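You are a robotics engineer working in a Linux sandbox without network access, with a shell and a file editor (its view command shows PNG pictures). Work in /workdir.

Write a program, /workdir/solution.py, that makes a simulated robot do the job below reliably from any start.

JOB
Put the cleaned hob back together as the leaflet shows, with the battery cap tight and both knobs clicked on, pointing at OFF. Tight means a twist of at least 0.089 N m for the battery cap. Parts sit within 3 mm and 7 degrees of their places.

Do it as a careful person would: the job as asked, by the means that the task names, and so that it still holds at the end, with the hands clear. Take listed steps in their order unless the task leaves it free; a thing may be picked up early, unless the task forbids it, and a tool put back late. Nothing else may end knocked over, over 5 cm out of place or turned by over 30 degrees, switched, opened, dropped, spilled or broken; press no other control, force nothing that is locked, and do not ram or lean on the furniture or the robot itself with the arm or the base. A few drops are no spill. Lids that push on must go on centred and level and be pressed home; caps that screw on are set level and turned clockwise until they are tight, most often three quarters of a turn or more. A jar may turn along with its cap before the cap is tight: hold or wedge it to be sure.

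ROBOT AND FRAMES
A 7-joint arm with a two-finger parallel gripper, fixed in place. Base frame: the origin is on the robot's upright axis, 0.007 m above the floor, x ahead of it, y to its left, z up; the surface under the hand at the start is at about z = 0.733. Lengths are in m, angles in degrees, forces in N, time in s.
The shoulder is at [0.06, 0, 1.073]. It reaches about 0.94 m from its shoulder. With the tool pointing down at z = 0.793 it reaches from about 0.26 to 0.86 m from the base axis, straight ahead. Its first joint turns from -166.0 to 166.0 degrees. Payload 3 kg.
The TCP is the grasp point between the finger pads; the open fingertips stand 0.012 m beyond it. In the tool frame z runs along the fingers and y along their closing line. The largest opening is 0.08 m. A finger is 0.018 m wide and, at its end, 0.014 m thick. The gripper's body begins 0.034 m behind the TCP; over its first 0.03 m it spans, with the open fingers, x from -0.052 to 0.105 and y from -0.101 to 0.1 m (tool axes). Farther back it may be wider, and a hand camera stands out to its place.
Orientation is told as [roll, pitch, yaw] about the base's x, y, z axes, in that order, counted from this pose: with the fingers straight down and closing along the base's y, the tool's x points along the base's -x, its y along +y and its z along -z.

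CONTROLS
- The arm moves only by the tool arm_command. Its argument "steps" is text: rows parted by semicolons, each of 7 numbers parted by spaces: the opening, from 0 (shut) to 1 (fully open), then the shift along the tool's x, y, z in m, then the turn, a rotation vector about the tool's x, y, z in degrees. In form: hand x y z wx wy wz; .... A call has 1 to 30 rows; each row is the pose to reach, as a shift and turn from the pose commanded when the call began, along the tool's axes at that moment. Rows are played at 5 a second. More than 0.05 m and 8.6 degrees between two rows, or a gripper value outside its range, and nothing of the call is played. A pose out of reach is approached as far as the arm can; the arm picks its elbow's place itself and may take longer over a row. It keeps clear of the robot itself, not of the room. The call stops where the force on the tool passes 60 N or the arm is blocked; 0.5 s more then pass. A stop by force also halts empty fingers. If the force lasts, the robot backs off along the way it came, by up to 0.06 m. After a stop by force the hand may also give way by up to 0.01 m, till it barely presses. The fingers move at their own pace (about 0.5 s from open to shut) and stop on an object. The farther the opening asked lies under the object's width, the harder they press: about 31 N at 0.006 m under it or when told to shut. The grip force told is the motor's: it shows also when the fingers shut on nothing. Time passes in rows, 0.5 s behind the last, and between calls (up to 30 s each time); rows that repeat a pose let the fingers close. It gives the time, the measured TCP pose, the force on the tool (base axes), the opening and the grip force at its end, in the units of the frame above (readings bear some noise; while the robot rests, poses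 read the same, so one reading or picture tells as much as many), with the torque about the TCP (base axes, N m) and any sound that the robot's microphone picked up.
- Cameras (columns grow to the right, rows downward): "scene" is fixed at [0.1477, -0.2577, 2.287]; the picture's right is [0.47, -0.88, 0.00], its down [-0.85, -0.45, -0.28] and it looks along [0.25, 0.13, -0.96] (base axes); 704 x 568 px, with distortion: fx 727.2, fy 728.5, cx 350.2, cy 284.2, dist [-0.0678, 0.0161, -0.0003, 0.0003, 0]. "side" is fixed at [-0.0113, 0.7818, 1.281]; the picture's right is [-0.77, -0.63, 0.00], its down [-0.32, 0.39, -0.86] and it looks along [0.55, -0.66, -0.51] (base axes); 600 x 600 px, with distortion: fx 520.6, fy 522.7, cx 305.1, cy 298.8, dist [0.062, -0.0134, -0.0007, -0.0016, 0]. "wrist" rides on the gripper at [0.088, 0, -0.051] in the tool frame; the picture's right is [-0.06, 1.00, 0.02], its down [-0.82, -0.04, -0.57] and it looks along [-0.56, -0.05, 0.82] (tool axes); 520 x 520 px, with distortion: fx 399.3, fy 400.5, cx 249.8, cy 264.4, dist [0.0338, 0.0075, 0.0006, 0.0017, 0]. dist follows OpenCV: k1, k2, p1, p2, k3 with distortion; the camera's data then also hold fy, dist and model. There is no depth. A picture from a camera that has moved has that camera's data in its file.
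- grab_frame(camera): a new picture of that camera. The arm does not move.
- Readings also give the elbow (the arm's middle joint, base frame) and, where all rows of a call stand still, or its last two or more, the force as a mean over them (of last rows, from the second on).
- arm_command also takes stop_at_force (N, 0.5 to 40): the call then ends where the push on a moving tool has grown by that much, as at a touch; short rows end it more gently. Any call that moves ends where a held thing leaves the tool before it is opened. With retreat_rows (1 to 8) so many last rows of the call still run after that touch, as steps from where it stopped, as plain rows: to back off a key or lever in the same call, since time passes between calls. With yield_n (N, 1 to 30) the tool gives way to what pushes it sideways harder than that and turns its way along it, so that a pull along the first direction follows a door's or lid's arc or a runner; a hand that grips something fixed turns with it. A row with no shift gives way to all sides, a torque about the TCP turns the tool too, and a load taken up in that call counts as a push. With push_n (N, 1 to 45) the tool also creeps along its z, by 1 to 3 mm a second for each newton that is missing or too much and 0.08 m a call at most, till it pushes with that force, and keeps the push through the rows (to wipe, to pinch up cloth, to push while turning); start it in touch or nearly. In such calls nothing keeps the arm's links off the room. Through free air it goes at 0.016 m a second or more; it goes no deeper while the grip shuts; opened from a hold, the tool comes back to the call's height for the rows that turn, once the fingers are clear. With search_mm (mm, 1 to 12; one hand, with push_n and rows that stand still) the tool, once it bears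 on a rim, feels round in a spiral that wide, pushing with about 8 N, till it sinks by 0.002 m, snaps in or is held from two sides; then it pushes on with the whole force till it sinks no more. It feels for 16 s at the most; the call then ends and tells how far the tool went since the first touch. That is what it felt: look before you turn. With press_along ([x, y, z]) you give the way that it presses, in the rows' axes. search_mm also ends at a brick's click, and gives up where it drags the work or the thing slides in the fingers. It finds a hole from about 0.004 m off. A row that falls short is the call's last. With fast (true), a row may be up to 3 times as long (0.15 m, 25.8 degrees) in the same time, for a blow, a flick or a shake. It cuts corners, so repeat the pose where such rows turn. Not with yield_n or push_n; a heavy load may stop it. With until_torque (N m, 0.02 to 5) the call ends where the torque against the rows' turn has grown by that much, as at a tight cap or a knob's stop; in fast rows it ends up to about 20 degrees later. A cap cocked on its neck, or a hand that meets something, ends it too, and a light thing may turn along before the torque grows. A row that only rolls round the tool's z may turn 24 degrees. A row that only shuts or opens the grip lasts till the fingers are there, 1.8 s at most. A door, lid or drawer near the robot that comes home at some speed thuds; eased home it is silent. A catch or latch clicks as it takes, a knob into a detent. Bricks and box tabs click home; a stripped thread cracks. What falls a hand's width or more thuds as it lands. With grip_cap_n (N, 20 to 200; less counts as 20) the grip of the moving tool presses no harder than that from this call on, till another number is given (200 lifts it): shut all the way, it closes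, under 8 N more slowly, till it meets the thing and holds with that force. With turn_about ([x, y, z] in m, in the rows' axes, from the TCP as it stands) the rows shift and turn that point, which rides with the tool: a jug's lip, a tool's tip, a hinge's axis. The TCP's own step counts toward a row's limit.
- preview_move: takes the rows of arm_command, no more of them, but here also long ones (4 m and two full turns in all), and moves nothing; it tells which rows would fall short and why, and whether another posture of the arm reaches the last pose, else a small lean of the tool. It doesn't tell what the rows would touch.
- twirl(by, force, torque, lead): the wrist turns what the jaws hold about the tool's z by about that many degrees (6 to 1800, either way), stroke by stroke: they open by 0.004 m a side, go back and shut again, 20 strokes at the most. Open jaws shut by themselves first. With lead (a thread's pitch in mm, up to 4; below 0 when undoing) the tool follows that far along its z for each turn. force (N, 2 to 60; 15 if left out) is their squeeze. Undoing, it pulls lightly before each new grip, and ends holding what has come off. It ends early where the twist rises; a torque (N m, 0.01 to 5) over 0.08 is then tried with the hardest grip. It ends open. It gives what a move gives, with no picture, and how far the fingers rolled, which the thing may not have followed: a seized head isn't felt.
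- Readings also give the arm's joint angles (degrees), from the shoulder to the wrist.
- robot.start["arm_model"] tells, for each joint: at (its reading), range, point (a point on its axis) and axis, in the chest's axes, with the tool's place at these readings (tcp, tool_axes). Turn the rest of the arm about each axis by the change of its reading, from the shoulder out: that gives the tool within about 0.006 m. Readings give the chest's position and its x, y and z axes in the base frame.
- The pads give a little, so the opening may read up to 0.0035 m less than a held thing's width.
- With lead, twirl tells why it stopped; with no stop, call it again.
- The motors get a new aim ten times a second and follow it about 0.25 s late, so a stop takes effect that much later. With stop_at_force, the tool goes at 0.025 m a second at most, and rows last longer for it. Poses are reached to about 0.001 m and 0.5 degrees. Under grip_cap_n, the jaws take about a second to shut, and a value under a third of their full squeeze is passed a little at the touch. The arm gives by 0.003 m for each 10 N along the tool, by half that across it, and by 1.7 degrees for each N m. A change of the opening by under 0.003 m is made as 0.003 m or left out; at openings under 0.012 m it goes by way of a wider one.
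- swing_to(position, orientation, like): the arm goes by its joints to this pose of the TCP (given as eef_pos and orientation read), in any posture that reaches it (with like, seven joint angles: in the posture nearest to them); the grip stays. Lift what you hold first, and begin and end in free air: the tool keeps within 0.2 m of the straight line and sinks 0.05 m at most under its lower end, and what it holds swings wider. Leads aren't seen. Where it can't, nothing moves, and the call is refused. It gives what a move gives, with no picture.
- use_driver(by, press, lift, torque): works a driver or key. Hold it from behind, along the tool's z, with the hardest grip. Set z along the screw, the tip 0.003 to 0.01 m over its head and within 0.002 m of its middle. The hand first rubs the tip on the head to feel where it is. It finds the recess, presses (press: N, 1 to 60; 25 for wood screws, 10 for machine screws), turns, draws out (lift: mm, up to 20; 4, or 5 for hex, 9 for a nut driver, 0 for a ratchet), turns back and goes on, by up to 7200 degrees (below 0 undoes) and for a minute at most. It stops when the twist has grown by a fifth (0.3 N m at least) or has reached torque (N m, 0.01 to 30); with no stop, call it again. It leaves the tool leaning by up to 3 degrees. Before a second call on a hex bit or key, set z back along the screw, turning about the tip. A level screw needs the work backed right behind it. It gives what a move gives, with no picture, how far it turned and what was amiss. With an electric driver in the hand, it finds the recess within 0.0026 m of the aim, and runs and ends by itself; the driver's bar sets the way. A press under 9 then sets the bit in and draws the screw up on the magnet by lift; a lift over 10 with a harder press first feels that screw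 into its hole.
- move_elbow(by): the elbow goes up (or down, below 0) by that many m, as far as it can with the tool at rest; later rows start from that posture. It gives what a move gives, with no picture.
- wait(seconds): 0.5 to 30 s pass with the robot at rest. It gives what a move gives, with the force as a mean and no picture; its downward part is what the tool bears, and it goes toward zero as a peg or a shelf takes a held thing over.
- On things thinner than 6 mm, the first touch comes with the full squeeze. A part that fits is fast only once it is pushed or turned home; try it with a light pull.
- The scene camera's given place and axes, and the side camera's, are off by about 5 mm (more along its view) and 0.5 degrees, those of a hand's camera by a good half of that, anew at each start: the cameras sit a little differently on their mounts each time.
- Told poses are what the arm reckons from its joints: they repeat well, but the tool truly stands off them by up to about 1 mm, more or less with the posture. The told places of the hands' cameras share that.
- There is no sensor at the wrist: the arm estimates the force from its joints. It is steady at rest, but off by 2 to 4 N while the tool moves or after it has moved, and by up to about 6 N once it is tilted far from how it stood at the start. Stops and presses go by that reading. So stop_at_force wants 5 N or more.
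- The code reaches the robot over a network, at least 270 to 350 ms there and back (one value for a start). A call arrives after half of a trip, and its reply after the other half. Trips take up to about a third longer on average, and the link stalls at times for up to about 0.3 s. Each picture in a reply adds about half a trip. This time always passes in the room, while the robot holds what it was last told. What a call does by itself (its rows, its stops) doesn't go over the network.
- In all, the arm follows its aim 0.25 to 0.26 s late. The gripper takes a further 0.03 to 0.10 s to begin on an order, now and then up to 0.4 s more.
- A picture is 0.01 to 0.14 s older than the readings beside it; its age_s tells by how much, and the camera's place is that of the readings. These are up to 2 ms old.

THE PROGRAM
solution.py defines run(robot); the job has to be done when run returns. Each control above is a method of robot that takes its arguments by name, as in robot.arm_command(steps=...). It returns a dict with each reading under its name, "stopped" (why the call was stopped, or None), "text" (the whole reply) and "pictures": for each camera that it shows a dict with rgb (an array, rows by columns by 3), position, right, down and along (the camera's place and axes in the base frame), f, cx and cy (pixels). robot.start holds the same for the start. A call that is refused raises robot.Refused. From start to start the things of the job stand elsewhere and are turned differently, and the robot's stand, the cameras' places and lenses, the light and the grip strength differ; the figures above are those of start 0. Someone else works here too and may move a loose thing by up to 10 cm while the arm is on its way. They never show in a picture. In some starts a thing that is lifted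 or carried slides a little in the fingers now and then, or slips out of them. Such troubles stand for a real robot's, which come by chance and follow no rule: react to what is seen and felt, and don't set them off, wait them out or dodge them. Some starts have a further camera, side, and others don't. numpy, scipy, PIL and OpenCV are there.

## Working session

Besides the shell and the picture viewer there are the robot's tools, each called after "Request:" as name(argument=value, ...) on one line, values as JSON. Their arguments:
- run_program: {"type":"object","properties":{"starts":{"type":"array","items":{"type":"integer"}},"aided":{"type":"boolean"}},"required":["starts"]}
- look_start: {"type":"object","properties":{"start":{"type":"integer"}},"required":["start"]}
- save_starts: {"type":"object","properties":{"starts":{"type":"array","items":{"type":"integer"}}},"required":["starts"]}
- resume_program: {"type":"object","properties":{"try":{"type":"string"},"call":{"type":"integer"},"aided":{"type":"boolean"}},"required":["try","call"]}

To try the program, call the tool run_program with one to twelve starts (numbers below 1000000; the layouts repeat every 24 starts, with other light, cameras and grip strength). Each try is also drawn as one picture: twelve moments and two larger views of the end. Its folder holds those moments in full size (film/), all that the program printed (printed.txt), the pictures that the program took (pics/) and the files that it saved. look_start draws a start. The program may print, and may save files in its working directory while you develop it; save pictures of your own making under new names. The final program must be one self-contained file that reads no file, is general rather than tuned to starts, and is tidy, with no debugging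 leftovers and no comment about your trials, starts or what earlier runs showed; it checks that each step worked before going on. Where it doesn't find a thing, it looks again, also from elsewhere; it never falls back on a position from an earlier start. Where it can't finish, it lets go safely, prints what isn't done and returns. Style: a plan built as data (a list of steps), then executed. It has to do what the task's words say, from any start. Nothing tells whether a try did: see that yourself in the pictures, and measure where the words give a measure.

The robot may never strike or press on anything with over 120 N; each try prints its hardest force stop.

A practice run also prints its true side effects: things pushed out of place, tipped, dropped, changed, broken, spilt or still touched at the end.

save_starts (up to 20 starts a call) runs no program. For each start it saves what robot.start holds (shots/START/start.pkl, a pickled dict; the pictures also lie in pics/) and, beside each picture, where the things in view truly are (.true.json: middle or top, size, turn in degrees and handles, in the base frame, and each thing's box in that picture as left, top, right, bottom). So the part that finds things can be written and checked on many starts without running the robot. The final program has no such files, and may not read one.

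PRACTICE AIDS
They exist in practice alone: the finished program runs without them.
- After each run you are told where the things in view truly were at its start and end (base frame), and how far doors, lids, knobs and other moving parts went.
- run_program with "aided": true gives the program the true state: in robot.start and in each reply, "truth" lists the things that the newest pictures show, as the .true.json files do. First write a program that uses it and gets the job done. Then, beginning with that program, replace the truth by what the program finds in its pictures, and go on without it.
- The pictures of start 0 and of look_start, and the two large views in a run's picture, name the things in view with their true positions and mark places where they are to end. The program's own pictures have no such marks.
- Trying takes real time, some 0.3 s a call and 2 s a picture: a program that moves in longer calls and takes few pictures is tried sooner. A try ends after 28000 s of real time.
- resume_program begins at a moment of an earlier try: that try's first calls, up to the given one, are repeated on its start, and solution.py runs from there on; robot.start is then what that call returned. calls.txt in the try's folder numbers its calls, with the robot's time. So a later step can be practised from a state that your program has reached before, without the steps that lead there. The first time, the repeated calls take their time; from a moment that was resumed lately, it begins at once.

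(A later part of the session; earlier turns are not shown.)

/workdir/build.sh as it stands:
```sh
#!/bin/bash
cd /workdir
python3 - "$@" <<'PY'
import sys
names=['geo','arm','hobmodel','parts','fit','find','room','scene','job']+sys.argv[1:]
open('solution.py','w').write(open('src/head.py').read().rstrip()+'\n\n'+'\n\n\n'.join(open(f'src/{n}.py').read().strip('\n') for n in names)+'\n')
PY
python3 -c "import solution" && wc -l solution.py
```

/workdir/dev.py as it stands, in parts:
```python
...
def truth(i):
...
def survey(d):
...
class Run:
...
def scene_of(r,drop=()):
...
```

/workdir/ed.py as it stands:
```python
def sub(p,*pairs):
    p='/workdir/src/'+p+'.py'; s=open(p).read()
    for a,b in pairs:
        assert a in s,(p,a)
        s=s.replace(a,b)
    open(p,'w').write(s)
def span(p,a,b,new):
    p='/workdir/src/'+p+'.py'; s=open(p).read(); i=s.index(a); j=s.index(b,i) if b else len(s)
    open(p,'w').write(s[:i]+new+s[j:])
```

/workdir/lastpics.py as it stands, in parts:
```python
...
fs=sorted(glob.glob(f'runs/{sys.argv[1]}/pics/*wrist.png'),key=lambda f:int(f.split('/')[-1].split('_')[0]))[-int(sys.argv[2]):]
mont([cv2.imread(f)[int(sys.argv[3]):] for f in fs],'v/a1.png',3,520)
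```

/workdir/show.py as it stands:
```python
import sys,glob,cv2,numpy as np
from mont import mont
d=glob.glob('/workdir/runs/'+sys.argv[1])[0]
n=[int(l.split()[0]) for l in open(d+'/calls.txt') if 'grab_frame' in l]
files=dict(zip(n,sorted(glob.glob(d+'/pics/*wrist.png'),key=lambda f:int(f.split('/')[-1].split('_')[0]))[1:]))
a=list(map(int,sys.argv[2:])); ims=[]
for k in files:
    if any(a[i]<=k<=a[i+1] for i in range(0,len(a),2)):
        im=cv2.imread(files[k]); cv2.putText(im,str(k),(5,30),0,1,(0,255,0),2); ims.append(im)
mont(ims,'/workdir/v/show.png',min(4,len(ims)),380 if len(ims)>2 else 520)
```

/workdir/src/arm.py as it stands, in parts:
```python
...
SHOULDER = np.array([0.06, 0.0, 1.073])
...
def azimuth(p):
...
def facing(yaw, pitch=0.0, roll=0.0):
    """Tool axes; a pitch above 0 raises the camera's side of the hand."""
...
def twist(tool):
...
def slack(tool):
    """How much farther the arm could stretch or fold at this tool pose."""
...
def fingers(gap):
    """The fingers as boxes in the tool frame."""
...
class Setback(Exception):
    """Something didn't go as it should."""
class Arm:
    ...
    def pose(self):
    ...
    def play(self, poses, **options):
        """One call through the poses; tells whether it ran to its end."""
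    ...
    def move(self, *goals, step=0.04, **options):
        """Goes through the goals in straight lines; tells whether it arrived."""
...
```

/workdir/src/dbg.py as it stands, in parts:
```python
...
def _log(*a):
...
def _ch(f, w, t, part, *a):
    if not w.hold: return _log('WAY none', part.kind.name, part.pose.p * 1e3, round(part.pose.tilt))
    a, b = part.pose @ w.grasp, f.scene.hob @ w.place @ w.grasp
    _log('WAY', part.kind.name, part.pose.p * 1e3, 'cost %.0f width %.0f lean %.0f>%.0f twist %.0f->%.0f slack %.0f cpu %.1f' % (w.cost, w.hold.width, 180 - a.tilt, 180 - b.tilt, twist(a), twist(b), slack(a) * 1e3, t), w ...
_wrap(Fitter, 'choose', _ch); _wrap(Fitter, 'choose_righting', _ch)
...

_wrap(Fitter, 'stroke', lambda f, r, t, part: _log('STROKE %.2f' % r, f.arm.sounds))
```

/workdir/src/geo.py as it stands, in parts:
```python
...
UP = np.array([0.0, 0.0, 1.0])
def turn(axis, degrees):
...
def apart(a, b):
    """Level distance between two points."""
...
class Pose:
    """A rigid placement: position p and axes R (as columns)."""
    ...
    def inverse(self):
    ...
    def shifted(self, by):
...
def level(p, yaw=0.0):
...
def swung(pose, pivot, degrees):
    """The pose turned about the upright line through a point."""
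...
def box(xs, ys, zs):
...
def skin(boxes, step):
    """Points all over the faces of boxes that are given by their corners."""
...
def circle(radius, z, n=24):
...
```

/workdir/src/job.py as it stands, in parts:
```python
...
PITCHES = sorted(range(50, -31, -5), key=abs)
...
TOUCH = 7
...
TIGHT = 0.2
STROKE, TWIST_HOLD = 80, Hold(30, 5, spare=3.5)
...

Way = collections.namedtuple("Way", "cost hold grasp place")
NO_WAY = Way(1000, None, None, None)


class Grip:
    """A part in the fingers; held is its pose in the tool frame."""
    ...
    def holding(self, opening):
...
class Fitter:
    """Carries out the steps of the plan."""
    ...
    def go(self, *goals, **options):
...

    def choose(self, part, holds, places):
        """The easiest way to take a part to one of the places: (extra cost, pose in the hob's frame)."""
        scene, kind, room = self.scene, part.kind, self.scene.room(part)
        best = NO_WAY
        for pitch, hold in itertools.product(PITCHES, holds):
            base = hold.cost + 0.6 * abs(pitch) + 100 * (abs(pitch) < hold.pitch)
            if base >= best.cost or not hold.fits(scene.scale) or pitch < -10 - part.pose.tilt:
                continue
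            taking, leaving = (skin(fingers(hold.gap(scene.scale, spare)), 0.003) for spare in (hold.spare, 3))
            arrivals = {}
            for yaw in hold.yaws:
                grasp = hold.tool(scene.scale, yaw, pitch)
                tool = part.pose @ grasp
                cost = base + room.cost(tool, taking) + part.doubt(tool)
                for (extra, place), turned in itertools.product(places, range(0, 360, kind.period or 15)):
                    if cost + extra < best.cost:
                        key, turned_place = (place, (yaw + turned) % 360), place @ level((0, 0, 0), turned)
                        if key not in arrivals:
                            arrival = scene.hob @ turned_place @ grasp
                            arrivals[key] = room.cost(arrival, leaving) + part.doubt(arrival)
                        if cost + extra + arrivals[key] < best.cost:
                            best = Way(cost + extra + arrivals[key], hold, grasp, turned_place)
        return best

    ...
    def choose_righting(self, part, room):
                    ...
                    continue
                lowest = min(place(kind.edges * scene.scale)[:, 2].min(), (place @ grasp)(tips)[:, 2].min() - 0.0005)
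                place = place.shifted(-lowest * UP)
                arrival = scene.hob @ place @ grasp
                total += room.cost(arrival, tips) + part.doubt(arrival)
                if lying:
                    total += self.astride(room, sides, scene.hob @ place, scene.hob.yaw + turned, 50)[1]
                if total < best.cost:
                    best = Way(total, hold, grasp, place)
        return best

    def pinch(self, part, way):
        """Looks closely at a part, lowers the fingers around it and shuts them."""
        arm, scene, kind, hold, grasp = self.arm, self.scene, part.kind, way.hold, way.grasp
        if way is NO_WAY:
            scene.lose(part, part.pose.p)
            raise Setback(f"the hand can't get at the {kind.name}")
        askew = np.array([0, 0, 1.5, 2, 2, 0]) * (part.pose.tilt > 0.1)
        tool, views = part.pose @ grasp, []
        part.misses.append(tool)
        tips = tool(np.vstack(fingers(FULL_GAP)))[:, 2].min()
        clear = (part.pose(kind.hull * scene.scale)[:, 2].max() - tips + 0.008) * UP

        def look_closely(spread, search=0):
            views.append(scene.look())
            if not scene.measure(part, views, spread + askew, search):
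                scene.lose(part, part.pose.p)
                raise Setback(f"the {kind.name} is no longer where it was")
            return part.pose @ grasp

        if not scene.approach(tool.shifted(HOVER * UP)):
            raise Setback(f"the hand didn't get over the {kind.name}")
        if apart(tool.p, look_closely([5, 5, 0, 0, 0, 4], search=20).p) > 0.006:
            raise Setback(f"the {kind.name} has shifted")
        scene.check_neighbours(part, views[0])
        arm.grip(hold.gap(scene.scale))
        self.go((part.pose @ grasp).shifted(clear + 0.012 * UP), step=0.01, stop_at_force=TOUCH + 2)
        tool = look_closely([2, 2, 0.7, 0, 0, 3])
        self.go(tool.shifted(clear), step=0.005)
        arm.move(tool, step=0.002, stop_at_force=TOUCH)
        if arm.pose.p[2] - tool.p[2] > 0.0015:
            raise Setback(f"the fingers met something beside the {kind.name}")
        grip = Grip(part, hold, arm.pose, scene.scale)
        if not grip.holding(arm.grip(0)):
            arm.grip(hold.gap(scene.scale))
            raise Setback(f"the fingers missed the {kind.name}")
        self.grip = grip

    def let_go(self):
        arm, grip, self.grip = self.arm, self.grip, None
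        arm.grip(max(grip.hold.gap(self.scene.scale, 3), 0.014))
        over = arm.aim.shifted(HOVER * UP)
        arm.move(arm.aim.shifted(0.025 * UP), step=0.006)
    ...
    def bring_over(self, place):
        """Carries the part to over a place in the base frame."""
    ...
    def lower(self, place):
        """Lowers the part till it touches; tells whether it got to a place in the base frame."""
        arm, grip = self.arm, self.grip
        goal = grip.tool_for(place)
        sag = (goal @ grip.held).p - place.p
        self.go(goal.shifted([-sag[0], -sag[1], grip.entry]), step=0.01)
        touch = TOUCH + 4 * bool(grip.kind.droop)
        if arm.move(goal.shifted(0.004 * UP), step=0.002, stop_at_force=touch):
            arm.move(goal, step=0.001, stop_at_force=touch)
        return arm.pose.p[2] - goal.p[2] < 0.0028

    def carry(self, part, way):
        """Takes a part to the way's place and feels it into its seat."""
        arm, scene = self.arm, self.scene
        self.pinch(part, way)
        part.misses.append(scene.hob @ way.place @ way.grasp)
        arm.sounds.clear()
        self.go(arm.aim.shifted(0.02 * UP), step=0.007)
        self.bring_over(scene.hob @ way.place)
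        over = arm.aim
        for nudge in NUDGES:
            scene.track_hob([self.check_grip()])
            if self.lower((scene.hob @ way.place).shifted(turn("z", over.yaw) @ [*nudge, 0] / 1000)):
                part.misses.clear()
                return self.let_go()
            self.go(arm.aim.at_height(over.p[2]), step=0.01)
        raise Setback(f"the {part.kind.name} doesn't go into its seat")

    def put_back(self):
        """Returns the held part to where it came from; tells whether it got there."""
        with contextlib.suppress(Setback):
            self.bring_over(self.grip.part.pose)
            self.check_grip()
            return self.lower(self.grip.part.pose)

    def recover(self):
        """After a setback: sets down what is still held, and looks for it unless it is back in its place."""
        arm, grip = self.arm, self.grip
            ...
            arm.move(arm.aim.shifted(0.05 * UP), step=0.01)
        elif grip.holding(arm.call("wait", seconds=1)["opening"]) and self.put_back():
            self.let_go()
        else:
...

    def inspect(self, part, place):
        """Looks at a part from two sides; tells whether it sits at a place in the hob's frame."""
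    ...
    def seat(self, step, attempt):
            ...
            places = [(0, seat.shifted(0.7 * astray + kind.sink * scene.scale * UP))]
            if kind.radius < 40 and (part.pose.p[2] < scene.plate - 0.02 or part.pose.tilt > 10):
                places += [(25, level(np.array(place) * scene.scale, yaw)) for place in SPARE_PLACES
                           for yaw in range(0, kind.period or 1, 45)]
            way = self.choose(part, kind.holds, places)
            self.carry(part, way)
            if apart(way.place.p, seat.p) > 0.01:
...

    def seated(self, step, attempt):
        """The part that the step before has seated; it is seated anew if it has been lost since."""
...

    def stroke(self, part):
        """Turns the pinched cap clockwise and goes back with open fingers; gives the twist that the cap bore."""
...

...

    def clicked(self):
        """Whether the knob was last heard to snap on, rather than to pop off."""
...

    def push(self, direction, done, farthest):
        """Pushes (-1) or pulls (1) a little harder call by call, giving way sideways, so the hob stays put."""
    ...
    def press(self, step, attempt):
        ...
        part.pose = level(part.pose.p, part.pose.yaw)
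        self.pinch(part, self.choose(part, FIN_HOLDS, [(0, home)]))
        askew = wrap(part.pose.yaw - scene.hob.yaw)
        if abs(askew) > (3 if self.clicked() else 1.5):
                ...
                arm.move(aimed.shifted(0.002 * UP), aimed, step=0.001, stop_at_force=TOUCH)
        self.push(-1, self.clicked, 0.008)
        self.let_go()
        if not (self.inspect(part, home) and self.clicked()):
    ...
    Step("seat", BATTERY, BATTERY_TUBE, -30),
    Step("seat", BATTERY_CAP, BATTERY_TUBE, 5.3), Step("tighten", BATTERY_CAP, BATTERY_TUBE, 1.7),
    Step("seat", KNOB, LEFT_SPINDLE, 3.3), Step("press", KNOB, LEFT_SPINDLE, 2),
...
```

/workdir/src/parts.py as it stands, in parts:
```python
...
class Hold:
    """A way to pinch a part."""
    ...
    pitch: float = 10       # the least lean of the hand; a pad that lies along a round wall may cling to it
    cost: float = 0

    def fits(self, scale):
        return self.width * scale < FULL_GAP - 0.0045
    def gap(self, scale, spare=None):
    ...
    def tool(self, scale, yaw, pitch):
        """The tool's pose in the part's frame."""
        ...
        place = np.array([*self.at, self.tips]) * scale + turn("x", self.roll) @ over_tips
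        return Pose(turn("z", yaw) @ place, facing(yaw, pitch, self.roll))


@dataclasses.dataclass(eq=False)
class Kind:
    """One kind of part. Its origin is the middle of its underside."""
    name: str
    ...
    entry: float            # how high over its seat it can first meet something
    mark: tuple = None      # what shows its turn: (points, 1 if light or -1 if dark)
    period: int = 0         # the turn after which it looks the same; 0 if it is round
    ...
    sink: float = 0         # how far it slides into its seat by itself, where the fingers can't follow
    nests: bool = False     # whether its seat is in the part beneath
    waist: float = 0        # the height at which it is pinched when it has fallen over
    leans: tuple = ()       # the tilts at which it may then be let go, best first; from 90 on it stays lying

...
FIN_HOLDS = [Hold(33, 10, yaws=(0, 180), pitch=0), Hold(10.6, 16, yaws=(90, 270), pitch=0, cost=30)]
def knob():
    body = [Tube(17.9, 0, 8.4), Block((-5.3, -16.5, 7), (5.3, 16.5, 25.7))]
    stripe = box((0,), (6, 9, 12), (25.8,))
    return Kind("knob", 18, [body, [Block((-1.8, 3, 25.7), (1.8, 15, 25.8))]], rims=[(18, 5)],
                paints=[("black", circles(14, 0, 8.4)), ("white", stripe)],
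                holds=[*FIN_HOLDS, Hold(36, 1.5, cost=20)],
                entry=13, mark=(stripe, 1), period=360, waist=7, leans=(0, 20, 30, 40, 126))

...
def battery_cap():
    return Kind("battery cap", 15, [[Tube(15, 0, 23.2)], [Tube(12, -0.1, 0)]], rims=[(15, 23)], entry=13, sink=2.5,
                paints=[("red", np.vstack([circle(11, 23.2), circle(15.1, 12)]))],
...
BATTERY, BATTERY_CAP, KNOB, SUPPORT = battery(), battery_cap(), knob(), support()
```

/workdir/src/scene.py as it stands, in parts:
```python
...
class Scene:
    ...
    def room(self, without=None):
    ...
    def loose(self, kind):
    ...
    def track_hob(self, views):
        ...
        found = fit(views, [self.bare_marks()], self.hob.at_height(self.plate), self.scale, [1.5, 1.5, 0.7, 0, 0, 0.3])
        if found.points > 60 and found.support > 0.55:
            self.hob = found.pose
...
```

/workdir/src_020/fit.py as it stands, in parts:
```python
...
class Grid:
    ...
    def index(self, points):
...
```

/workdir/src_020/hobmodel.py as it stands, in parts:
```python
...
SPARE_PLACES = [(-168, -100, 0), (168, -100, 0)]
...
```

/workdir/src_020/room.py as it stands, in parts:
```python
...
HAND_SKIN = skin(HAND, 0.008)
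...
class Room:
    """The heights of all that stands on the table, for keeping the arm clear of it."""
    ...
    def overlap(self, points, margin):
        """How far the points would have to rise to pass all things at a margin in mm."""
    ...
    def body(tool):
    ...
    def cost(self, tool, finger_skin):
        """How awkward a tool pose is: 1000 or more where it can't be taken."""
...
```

```bash
cd /workdir && cat > /tmp/e6.py <<'EOF'
from ed import *
sub('parts', ('entry=13, sink=2.5,', 'entry=13,'),
('''    nests: bool = False     # whether its seat is in the part beneath
''', '''    nests: bool = False     # whether its seat is in the part beneath
    snug: bool = False      # whether its seat may have to be felt for
'''), ('entry=13, mark=(stripe, 1), period=360,', 'entry=13, mark=(stripe, 1), period=360, snug=True,'))
sub('scene', ('if found.points > 60 and found.support > 0.55:', 'if found.points > 30 and found.support > 0.5 + 8 / found.points:'))
sub('job', ('BATTERY_TUBE, 5.3)', 'BATTERY_TUBE, 4.6)'),
('''        touch = TOUCH + 4 * bool(grip.kind.droop)
        if arm.move(goal.shifted(0.004 * UP), step=0.002, stop_at_force=touch):
            arm.move(goal, step=0.001, stop_at_force=touch)
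''', '''        step, touch = (0.002, TOUCH + 4) if grip.kind.droop else (0.001, TOUCH)
        arm.move(goal, step=step, stop_at_force=touch)
        if grip.kind.snug and arm.pose.p[2] - goal.p[2] > 0.004:
            arm.play([arm.aim] * 3, push_n=8, search_mm=3)
            arm.aim = arm.pose
'''),
('''            raise Setback(f"the fingers missed the {kind.name}")
        self.grip = grip

    def let_go(self):
        arm, grip, self.grip = self.arm, self.grip, None
        arm.grip(max(grip.hold.gap(self.scene.scale, 3), 0.014))
''', '''            raise Setback(f"the fingers missed the {kind.name}")
        return grip

    def let_go(self, hold):
        arm, self.grip = self.arm, None
        arm.grip(max(hold.gap(self.scene.scale, 3), 0.014))
'''),
('''        self.pinch(part, way)
        part.misses''', '''        self.grip = self.pinch(part, way)
        part.misses'''),
('return self.let_go()', 'return self.let_go(way.hold)'),
('''self.put_back():
            self.let_go()''', '''self.put_back():
            self.let_go(grip.hold)'''),
('''            self.let_go()
            self.scene.lose''', '''            self.let_go(grip.hold)
            self.scene.lose'''),
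('''        self.pinch(part, self.choose(part, FIN_HOLDS, [(0, home)]))
''', '''        grip = self.pinch(part, self.choose(part, FIN_HOLDS, [(0, home)]))
'''),
('''        self.push(-1, self.clicked, 0.008)
        self.let_go()''', '''        self.push(-1, self.clicked, 0.008)
        self.let_go(grip.hold)'''))
span('job', '    def stroke(self', '    def clicked', '''    def stroke(self, grip, start):
        """Turns the cap clockwise and goes back with open fingers; gives the twist that the cap bore."""
        arm, axis = self.arm, grip.part.pose.p
        arm.grip(0)
        turning = [swung(start, axis, -by).shifted(-0.001 * UP) for by in np.linspace(0, STROKE, 27)]
        if not arm.play(turning, until_torque=1.5 * TIGHT):
            arm.play([swung(arm.aim, axis, -1.5)] * 2)
        if not grip.holding(arm.opening):
            raise Setback("the fingers have slid off the battery cap")
        held = arm.reading["moment"][2]
        arm.grip(grip.hold.gap(grip.scale))
        borne = held - arm.reading["moment"][2]
        self.go(start)
        return borne

    def tighten(self, step, attempt):
        """Turns the battery cap until it has borne a firm twist twice running."""
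        part, home = self.seated(step, attempt)
        part.pose = level(part.pose.p)
        grasp = TWIST_HOLD.tool(self.scene.scale, azimuth(part.pose.p) + STROKE / 2, 25)
        grip = self.pinch(part, Way(0, TWIST_HOLD, grasp, home))
        twists = (self.stroke(grip, part.pose @ grasp) for _ in range(24))
        tight = any(min(pair) > TIGHT for pair in itertools.pairwise(twists))
        self.let_go(grip.hold)
        if not (self.inspect(part, home) and tight):
            raise Setback("the battery cap is not tight")
        return True

''')
sub('dbg', ("lambda f, r, t, part: _log('STROKE", "lambda f, r, t, *a: _log('STROKE"))
sub('x2', ('    f.pinch(part, way)', '    f.grip = f.pinch(part, way)'), ('f.let_go()', 'f.let_go(way.hold)'))
EOF
PYTHONPATH=. python3 /tmp/e6.py; cat > t16.py <<'EOF'
from dev import *
import sys
r=Run(sys.argv[1]); s=scene_of(r); s.parts=[p for p in s.parts if p.kind in (KNOB,SUPPORT)]
part=max(s.loose(KNOB),key=lambda p:apart(p.pose.p,SHOULDER)); room=s.room(part)
print(part.pose.p,apart(part.pose.p,SHOULDER),part.pose.yaw-azimuth(part.pose.p),s.table)
for hold in KNOB.holds:
    tips=skin(fingers(hold.gap(s.scale)),.003); o=[]
    for pitch in PITCHES:
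        for yaw in hold.yaws:
            t=part.pose@hold.tool(s.scale,yaw,pitch)
            o.append((round(slack(t)*1e3),pitch,round(twist(t)),round(room.overlap(t(tips),0)*1e3),round(room.overlap(t(HAND_SKIN),0)*1e3),round(room.overlap(room.body(t),0)*1e3)))
    o.sort(key=lambda a:-min(a[0],-a[5])); print(hold.width,o[:4])
h=np.clip((s.heights-s.table)*1000,0,255).astype(np.uint8); im=cv2.cvtColor(h,cv2.COLOR_GRAY2BGR); row,col=Room.grid.index(part.pose.p); cv2.circle(im,(int(col),int(row)),9,(0,0,255),1); cv2.imwrite('v/a1.png',im[200:750,300:])
EOF
python3 t16.py 031_start133; python3 t16.py 031_start131
```

```text
[ 0.9082 -0.2608  0.7427] 0.8874245614649098 -56.18643996433806 0.7426641370189387
33 [(-32, 45, 124, -10, 17, 17), (-29, 50, 124, -10, 34, 34), (-35, 40, 124, -10, 0, 0), (-39, 35, 124, -10, -24, -24)]
10.6 [(3, 50, 214, -16, -20, 0), (-1, 45, 214, -16, -26, -10), (-6, 40, 214, -16, -32, -21), (-12, 35, 214, -16, -38, -33)]
36 [(-4, 35, 174, -1, -24, -2), (-4, 35, 179, -1, -24, -1), (-4, 35, 184, -1, -24, -6), (-2, 40, 159, -1, -18, 4)]
[ 0.8948 -0.1471  0.7498] 0.8476512023340571 135.6274564875155 0.7497697421035415
33 [(-58, -5, 136, -10, 41, 41), (-58, 5, -44, -10, 72, 72), (-72, 10, -44, -10, 70, 70), (-72, -10, 136, -10, 50, 50)]
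10.6 [(4, 25, -134, -16, 43, 43), (4, -25, 46, -16, 43, 43), (11, 30, -134, -16, 46, 46), (11, -30, 46, -16, 46, 46)]
36 [(-29, -20, 71, -2, 27, 27), (-33, -15, 71, -2, 10, 10), (-33, -25, 76, -2, 24, 24), (-34, -10, 66, -2, 22, 22)]
```

View /workdir/v/a1.png

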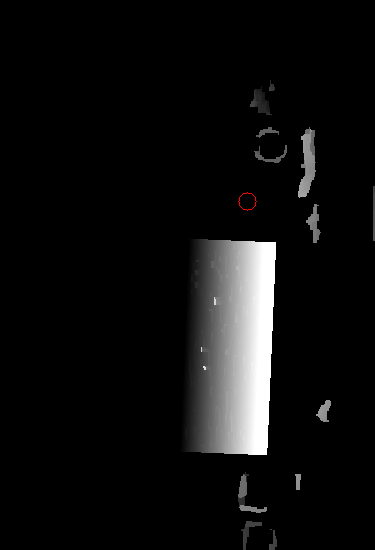

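```bash
cd /workdir && ls shots | tr '\n' ' '; python3 - <<'EOF'
from dev import *
for i in (11,13,37,61):
    print(i,[(t['centre'],t.get('turn',t.get('yaw_deg'))) for t in truth(i) if t['name']=='gas knob'])
print([t for t in truth(11) if 'leaf' in t['name'] or 'hob' in t['name']])
print(collections.Counter(t['name'] for i in range(24) for t in truth(i)))
EOF
```

```text
0 1 10 1000 1001 1002 1003 1004 1005 1006 1007 1008 1009 1010 1011 11 12 13 14 15 16 17 18 19 2 20 21 22 23 24 25 26 3 37 4 40 43 48 5 6 61 7 8 9 11 [([0.584, -0.477, 0.763], None), ([0.895, -0.146, 0.763], None)]
13 [([0.418, 0.537, 0.756], None), ([0.91, -0.26, 0.756], None)]
37 [([0.418, 0.537, 0.756], None), ([0.91, -0.26, 0.756], None)]
61 [([0.418, 0.537, 0.756], None), ([0.91, -0.26, 0.756], None)]
[{'name': 'demonstration hob', 'centre': [0.438, 0.101, 0.798], 'size': [0.442, 0.291, 0.097], 'yaw': -91.0, 'tilt': 0, 'foot_top_z': [0.749, 0.847], 'box': [256, 207, 441, 374]}]
Counter({'pan support': 48, 'gas knob': 48, 'demonstration hob': 24, 'wide-holed drip bowl': 24, 'large burner head': 24, 'large flame ring': 24, 'large burner cap': 24, 'narrow-holed drip bowl': 24, 'small burner head': 24, 'small flame ring': 24, 'small burner cap': 24, 'spark battery': 24, 'battery cap': 24, 'hob leaflet': 2})
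```

```bash
cd /workdir && python3 - <<'EOF'
from dev import *
done={int(d.split('start')[1].split('/')[0])%24 for d in glob.glob('runs/*/survey.pkl')}
print(sorted(done))
for i in range(24):
    print(i,'*'*(i in done),[(t['name'].split()[0][:5]+' '+t['name'].split()[-1],round(apart(t['centre'],SHOULDER),3),round(azimuth(t['centre']))) for t in truth(i) if apart(t['centre'],SHOULDER)>0.80 and 'leaf' not in t['name']])
EOF
```

```text
[0, 1, 2, 3, 4, 5, 6, 7, 8, 9, 10, 11, 12, 13, 14, 15, 16]
0 * [('large head', 0.828, 26), ('large cap', 0.856, -45), ('small cap', 0.81, -30)]
1 * [('large head', 0.804, 33), ('small cap', 0.86, 42), ('gas knob', 0.805, -17), ('batte cap', 0.861, 51)]
2 * [('large head', 0.876, 41), ('large ring', 0.87, -27), ('batte cap', 0.821, -41)]
3 * [('large cap', 0.805, 32)]
4 * [('large head', 0.849, 48), ('small head', 0.872, 42)]
5 * [('large head', 0.858, 39)]
6 * [('large head', 0.824, 44), ('large cap', 0.856, 30), ('small cap', 0.854, 39)]
7 * [('small head', 0.816, -38), ('small cap', 0.823, 28), ('batte cap', 0.868, -23)]
8 * [('large ring', 0.831, 16), ('small cap', 0.833, -50)]
9 * []
10 * [('large head', 0.804, -44), ('small cap', 0.864, -27)]
11 * [('small ring', 0.807, 32), ('gas knob', 0.848, -10)]
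12 * [('large ring', 0.862, 47), ('narro bowl', 0.806, -19), ('small head', 0.828, 42)]
13 * [('large cap', 0.851, 35), ('small ring', 0.853, 45), ('gas knob', 0.889, -17)]
14 * [('large ring', 0.849, 28), ('narro bowl', 0.833, -38)]
15 * [('gas knob', 0.861, -34)]
16 * [('large cap', 0.884, 38), ('small head', 0.859, -36)]
17  []
18  [('large cap', 0.819, 51)]
19  [('wide- bowl', 0.867, 67), ('large ring', 0.841, 11)]
20  [('gas knob', 0.827, -40)]
21  [('large head', 0.83, 69), ('large cap', 0.875, 7), ('small head', 0.846, 2)]
22  [('large head', 0.814, 35)]
23  [('large ring', 0.83, 29)]
```

```bash
cd /workdir && cat > t17.py <<'EOF'
from dev import *
import sys
r=Run(sys.argv[1]); s=scene_of(r); s.parts=[p for p in s.parts if p.kind in (KNOB,SUPPORT)]
part=max(s.loose(KNOB),key=lambda p:apart(p.pose.p,SHOULDER)); room=s.room(part)
for yaw in range(0,360,15):
    o=[]
    for roll in range(-35,36,5):
        hold=Hold(10.6,17,12,roll=roll); tips=skin(fingers(hold.gap(s.scale)),.003)
        for pitch in PITCHES:
            t=part.pose@hold.tool(s.scale,yaw,pitch); c=room.cost(t,tips)
            if c<1000: o.append((round(c),pitch,roll,round(slack(t)*1e3)))
    if o: print(yaw,round(twist(t)),len(o),sorted(o)[:2],sorted(o,key=lambda a:abs(a[2]))[:1])
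EOF
python3 t17.py 031_start131; echo; python3 t17.py 031_start133; python3 show.py 031_start131 475 478
```

```text
60 212 2 [(222, 35, -25, 19), (231, 30, -25, 9)] [(231, 30, -25, 9)]
180 -27 1 [(110, 5, 30, 3)] [(110, 5, 30, 3)]
195 -12 4 [(27, -5, 30, 8), (32, -10, 25, 15)] [(49, -5, 25, 3)]
210 3 3 [(33, -15, 30, 13), (72, -20, 30, 24)] [(89, -10, 30, 0)]
225 18 1 [(102, -20, 30, 4)] [(102, -20, 30, 4)]
240 33 1 [(80, -30, 25, 9)] [(80, -30, 25, 9)]
285 77 1 [(221, -30, -25, 43)] [(221, -30, -25, 43)]
300 92 18 [(3, -25, -20, 24), (3, -20, -25, 34)] [(22, -10, -15, 9)]
315 107 23 [(0, -10, -20, 16), (1, -15, -20, 14)] [(45, 0, -15, 4)]
330 122 11 [(12, -5, -30, 32), (12, 0, -30, 36)] [(32, 0, -20, 15)]

0 -39 4 [(54, -25, 25, 3), (61, -30, 25, 5)] [(54, -25, 25, 3)]
15 -24 4 [(48, -25, 25, 3), (49, -30, 25, 7)] [(53, -30, 20, 3)]
30 -9 2 [(54, -30, 20, 2), (59, -30, 25, 5)] [(54, -30, 20, 2)]
75 36 2 [(67, -30, -20, 1), (75, -30, -25, 2)] [(67, -30, -20, 1)]
90 51 3 [(49, -30, -20, 3), (51, -30, -25, 6)] [(49, -30, -20, 3)]
105 66 5 [(46, -25, -25, 3), (51, -30, -25, 6)] [(64, -30, -20, 1)]
120 81 4 [(70, -25, -25, 0), (83, -30, -25, 1)] [(70, -25, -25, 0)]
135 95 3 [(89, -10, -30, 0), (125, -15, -30, 1)] [(89, -10, -30, 0)]
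165 125 3 [(86, 10, -30, 1), (105, 20, -30, 4)] [(86, 10, -30, 1)]
180 140 8 [(41, 30, -25, 5), (53, 25, -25, 3)] [(57, 40, -20, 1)]
195 155 10 [(29, 30, -25, 7), (35, 35, -20, 6)] [(85, 50, -5, 1)]
210 170 9 [(40, 30, -25, 5), (43, 35, -15, 4)] [(63, 45, 0, 4)]
225 185 10 [(44, 35, -15, 3), (48, 35, -20, 3)] [(61, 40, 0, 5)]
240 200 10 [(57, 35, 10, 1), (58, 35, 5, 0)] [(96, 40, 0, 6)]
255 215 1 [(224, 45, -10, 3)] [(224, 45, -10, 3)]
315 -84 3 [(90, 10, 30, 0), (126, 15, 30, 1)] [(90, 10, 30, 0)]
345 -54 3 [(87, -10, 30, 1), (106, -20, 30, 4)] [(87, -10, 30, 1)]
```

View /workdir/runs/031_start131/pics/000_scene.png

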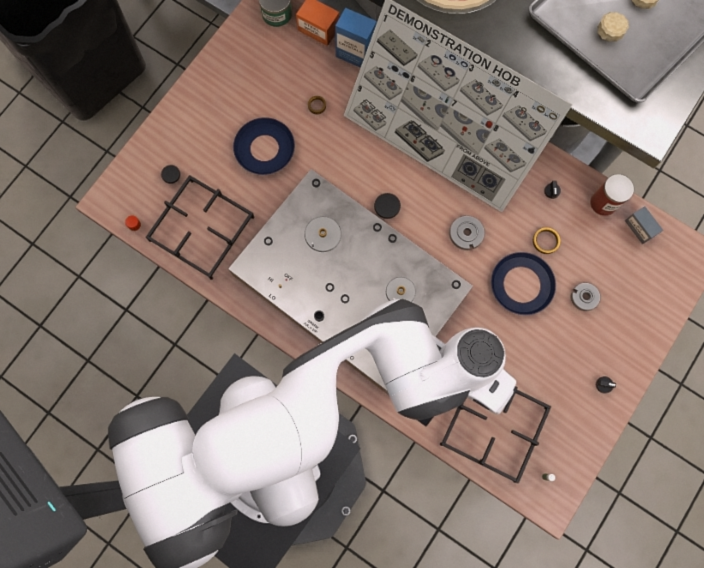

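```bash
cd /workdir && cat > /tmp/e7.py <<'EOF'
from ed import *
sub('parts', ('''    cost: float = 0

    def fits''', '''    skew: tuple = (0, 0)    # yaw and roll by which the fingers come in askew; the part turns to them as they shut
    cost: float = 0

    def fits'''),
('''        return Pose(turn("z", yaw) @ place, facing(yaw, pitch, self.roll))
''', '''        return Pose(turn("z", yaw) @ place, facing(yaw, pitch, self.roll))

    def onset(self, scale, yaw, pitch):
        """The tool's pose in the part's frame before the fingers shut."""
        return dataclasses.replace(self, roll=self.roll + self.skew[1]).tool(scale, yaw + self.skew[0], pitch)
'''),
('''    mark: tuple = None ''', '''    makeshifts: tuple = ()  # holds that serve only to fetch it from an awkward place
    mark: tuple = None '''),
('''    stripe = box((0,), (6, 9, 12), (25.8,))
''', '''    stripe = box((0,), (6, 9, 12), (25.8,))
    askew = [dataclasses.replace(FIN_HOLDS[1], spare=12, skew=(yaw, roll), cost=40 + abs(roll) + abs(yaw) / 3)
             for yaw in range(-32, 33, 16) for roll in range(-21, 22, 7)]
'''),
('''holds=[*FIN_HOLDS, Hold(36, 1.5, cost=20)],''', '''holds=[*FIN_HOLDS, Hold(36, 1.5, cost=20)], makeshifts=askew,'''))
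sub('job', ('''Way = collections.namedtuple("Way", "cost hold grasp place")
NO_WAY = Way(1000, None, None, None)
''', '''Way = collections.namedtuple("Way", "cost hold onset grasp place", defaults=[None] * 4)
NO_WAY = Way(1000)
'''),
('''                grasp = hold.tool(scene.scale, yaw, pitch)
                tool = part.pose @ grasp
''', '''                onset, grasp = hold.onset(scene.scale, yaw, pitch), hold.tool(scene.scale, yaw, pitch)
                tool = part.pose @ onset
'''),
('arrivals[key], hold, grasp, turned_place)', 'arrivals[key], hold, onset, grasp, turned_place)'),
('Way(total, hold, grasp, place)', 'Way(total, hold, grasp, grasp, place)'),
('Way(0, TWIST_HOLD, grasp, home)', 'Way(0, TWIST_HOLD, grasp, grasp)'),
('arm, scene, kind, hold, grasp = self.arm, self.scene, part.kind, way.hold, way.grasp', 'arm, scene, kind, hold, onset = self.arm, self.scene, part.kind, way.hold, way.onset'),
('tool, views = part.pose @ grasp, []', 'tool, views = part.pose @ onset, []'),
('            return part.pose @ grasp\n', '            return part.pose @ onset\n'),
('self.go((part.pose @ grasp).shifted(clear', 'self.go((part.pose @ onset).shifted(clear'),
('''        grip = Grip(part, hold, arm.pose, scene.scale)
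''', '''        grip = Grip(part, hold, arm.pose @ onset.inverse() @ way.grasp, scene.scale)
'''),
('''        with contextlib.suppress(Setback):
            self.bring_over(self.grip.part.pose)
''', '''        if any(self.grip.hold.skew):
            return False
        with contextlib.suppress(Setback):
            self.bring_over(self.grip.part.pose)
'''),
('''            if kind.radius < 40 and (part.pose.p[2] < scene.plate - 0.02 or part.pose.tilt > 10):
                places += [(25, level(np.array(place) * scene.scale, yaw)) for place in SPARE_PLACES
                           for yaw in range(0, kind.period or 1, 45)]
            way = self.choose(part, kind.holds, places)
''', '''            regrip = kind.radius < 40 and (part.pose.p[2] < scene.plate - 0.02 or part.pose.tilt > 10)
            spares = [(25, level(np.array(place) * scene.scale, yaw)) for place in SPARE_PLACES
                      for yaw in range(0, kind.period or 1, 45) if regrip]
            way = self.choose(part, kind.makeshifts, spares, self.choose(part, kind.holds, places + spares))
'''),
('def choose(self, part, holds, places):', 'def choose(self, part, holds, places, best=NO_WAY):'),
('''self.scene.room(part)
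        best = NO_WAY
''', '''self.scene.room(part)
'''))
sub('dbg', ('a, b = part.pose @ w.grasp,', 'a, b = part.pose @ w.onset,'), ("w.place.p / f.scene.scale)", "w.place.p / f.scene.scale, w.hold.skew if any(w.hold.skew) else '')"))
EOF
PYTHONPATH=. python3 /tmp/e7.py; cat > t18.py <<'EOF'
from dev import *
import sys
for name in sys.argv[1:]:
    r=Run(name); s=scene_of(r); s.parts=[p for p in s.parts if p.kind in (KNOB,SUPPORT)]
    part=max(s.loose(KNOB),key=lambda p:apart(p.pose.p,SHOULDER))
    f=Fitter.__new__(Fitter); f.scene=s; t=time.time()
    spares=[(25, level(np.array(place) * s.scale, yaw)) for place in SPARE_PLACES for yaw in range(0,360,45)]
    w=f.choose(part,KNOB.makeshifts,spares,f.choose(part,KNOB.holds,spares)); a=part.pose@w.onset
    print(w.cost,w.hold,twist(a),180-a.tilt,slack(a),time.time()-t)
EOF
python3 t18.py 031_start131 031_start133 031_start135; ./build.sh dbg
```

```text
106.01332275547907 Hold(width=10.6, tips=16, spare=12, at=(0, 0), yaws=(90, 270), roll=0, pitch=0, skew=(32, -21), cost=71.66666666666667) 79.4155688098972 23.16187868490036 0.022965822918918133 1.596019983291626
196.81372908950564 Hold(width=10.6, tips=16, spare=12, at=(0, 0), yaws=(90, 270), roll=0, pitch=0, skew=(-32, 0), cost=50.666666666666664) 181.81523513245543 39.99999999999997 0.005380087085574248 1.4785335063934326
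65.85449846210034 Hold(width=36, tips=1.5, spare=5, at=(0, 0), yaws=range(0, 360, 5), roll=0, pitch=10, skew=(0, 0), cost=20) 177.01915101541533 30.0 0.012644569870776445 1.0961401462554932
1808 solution.py
```

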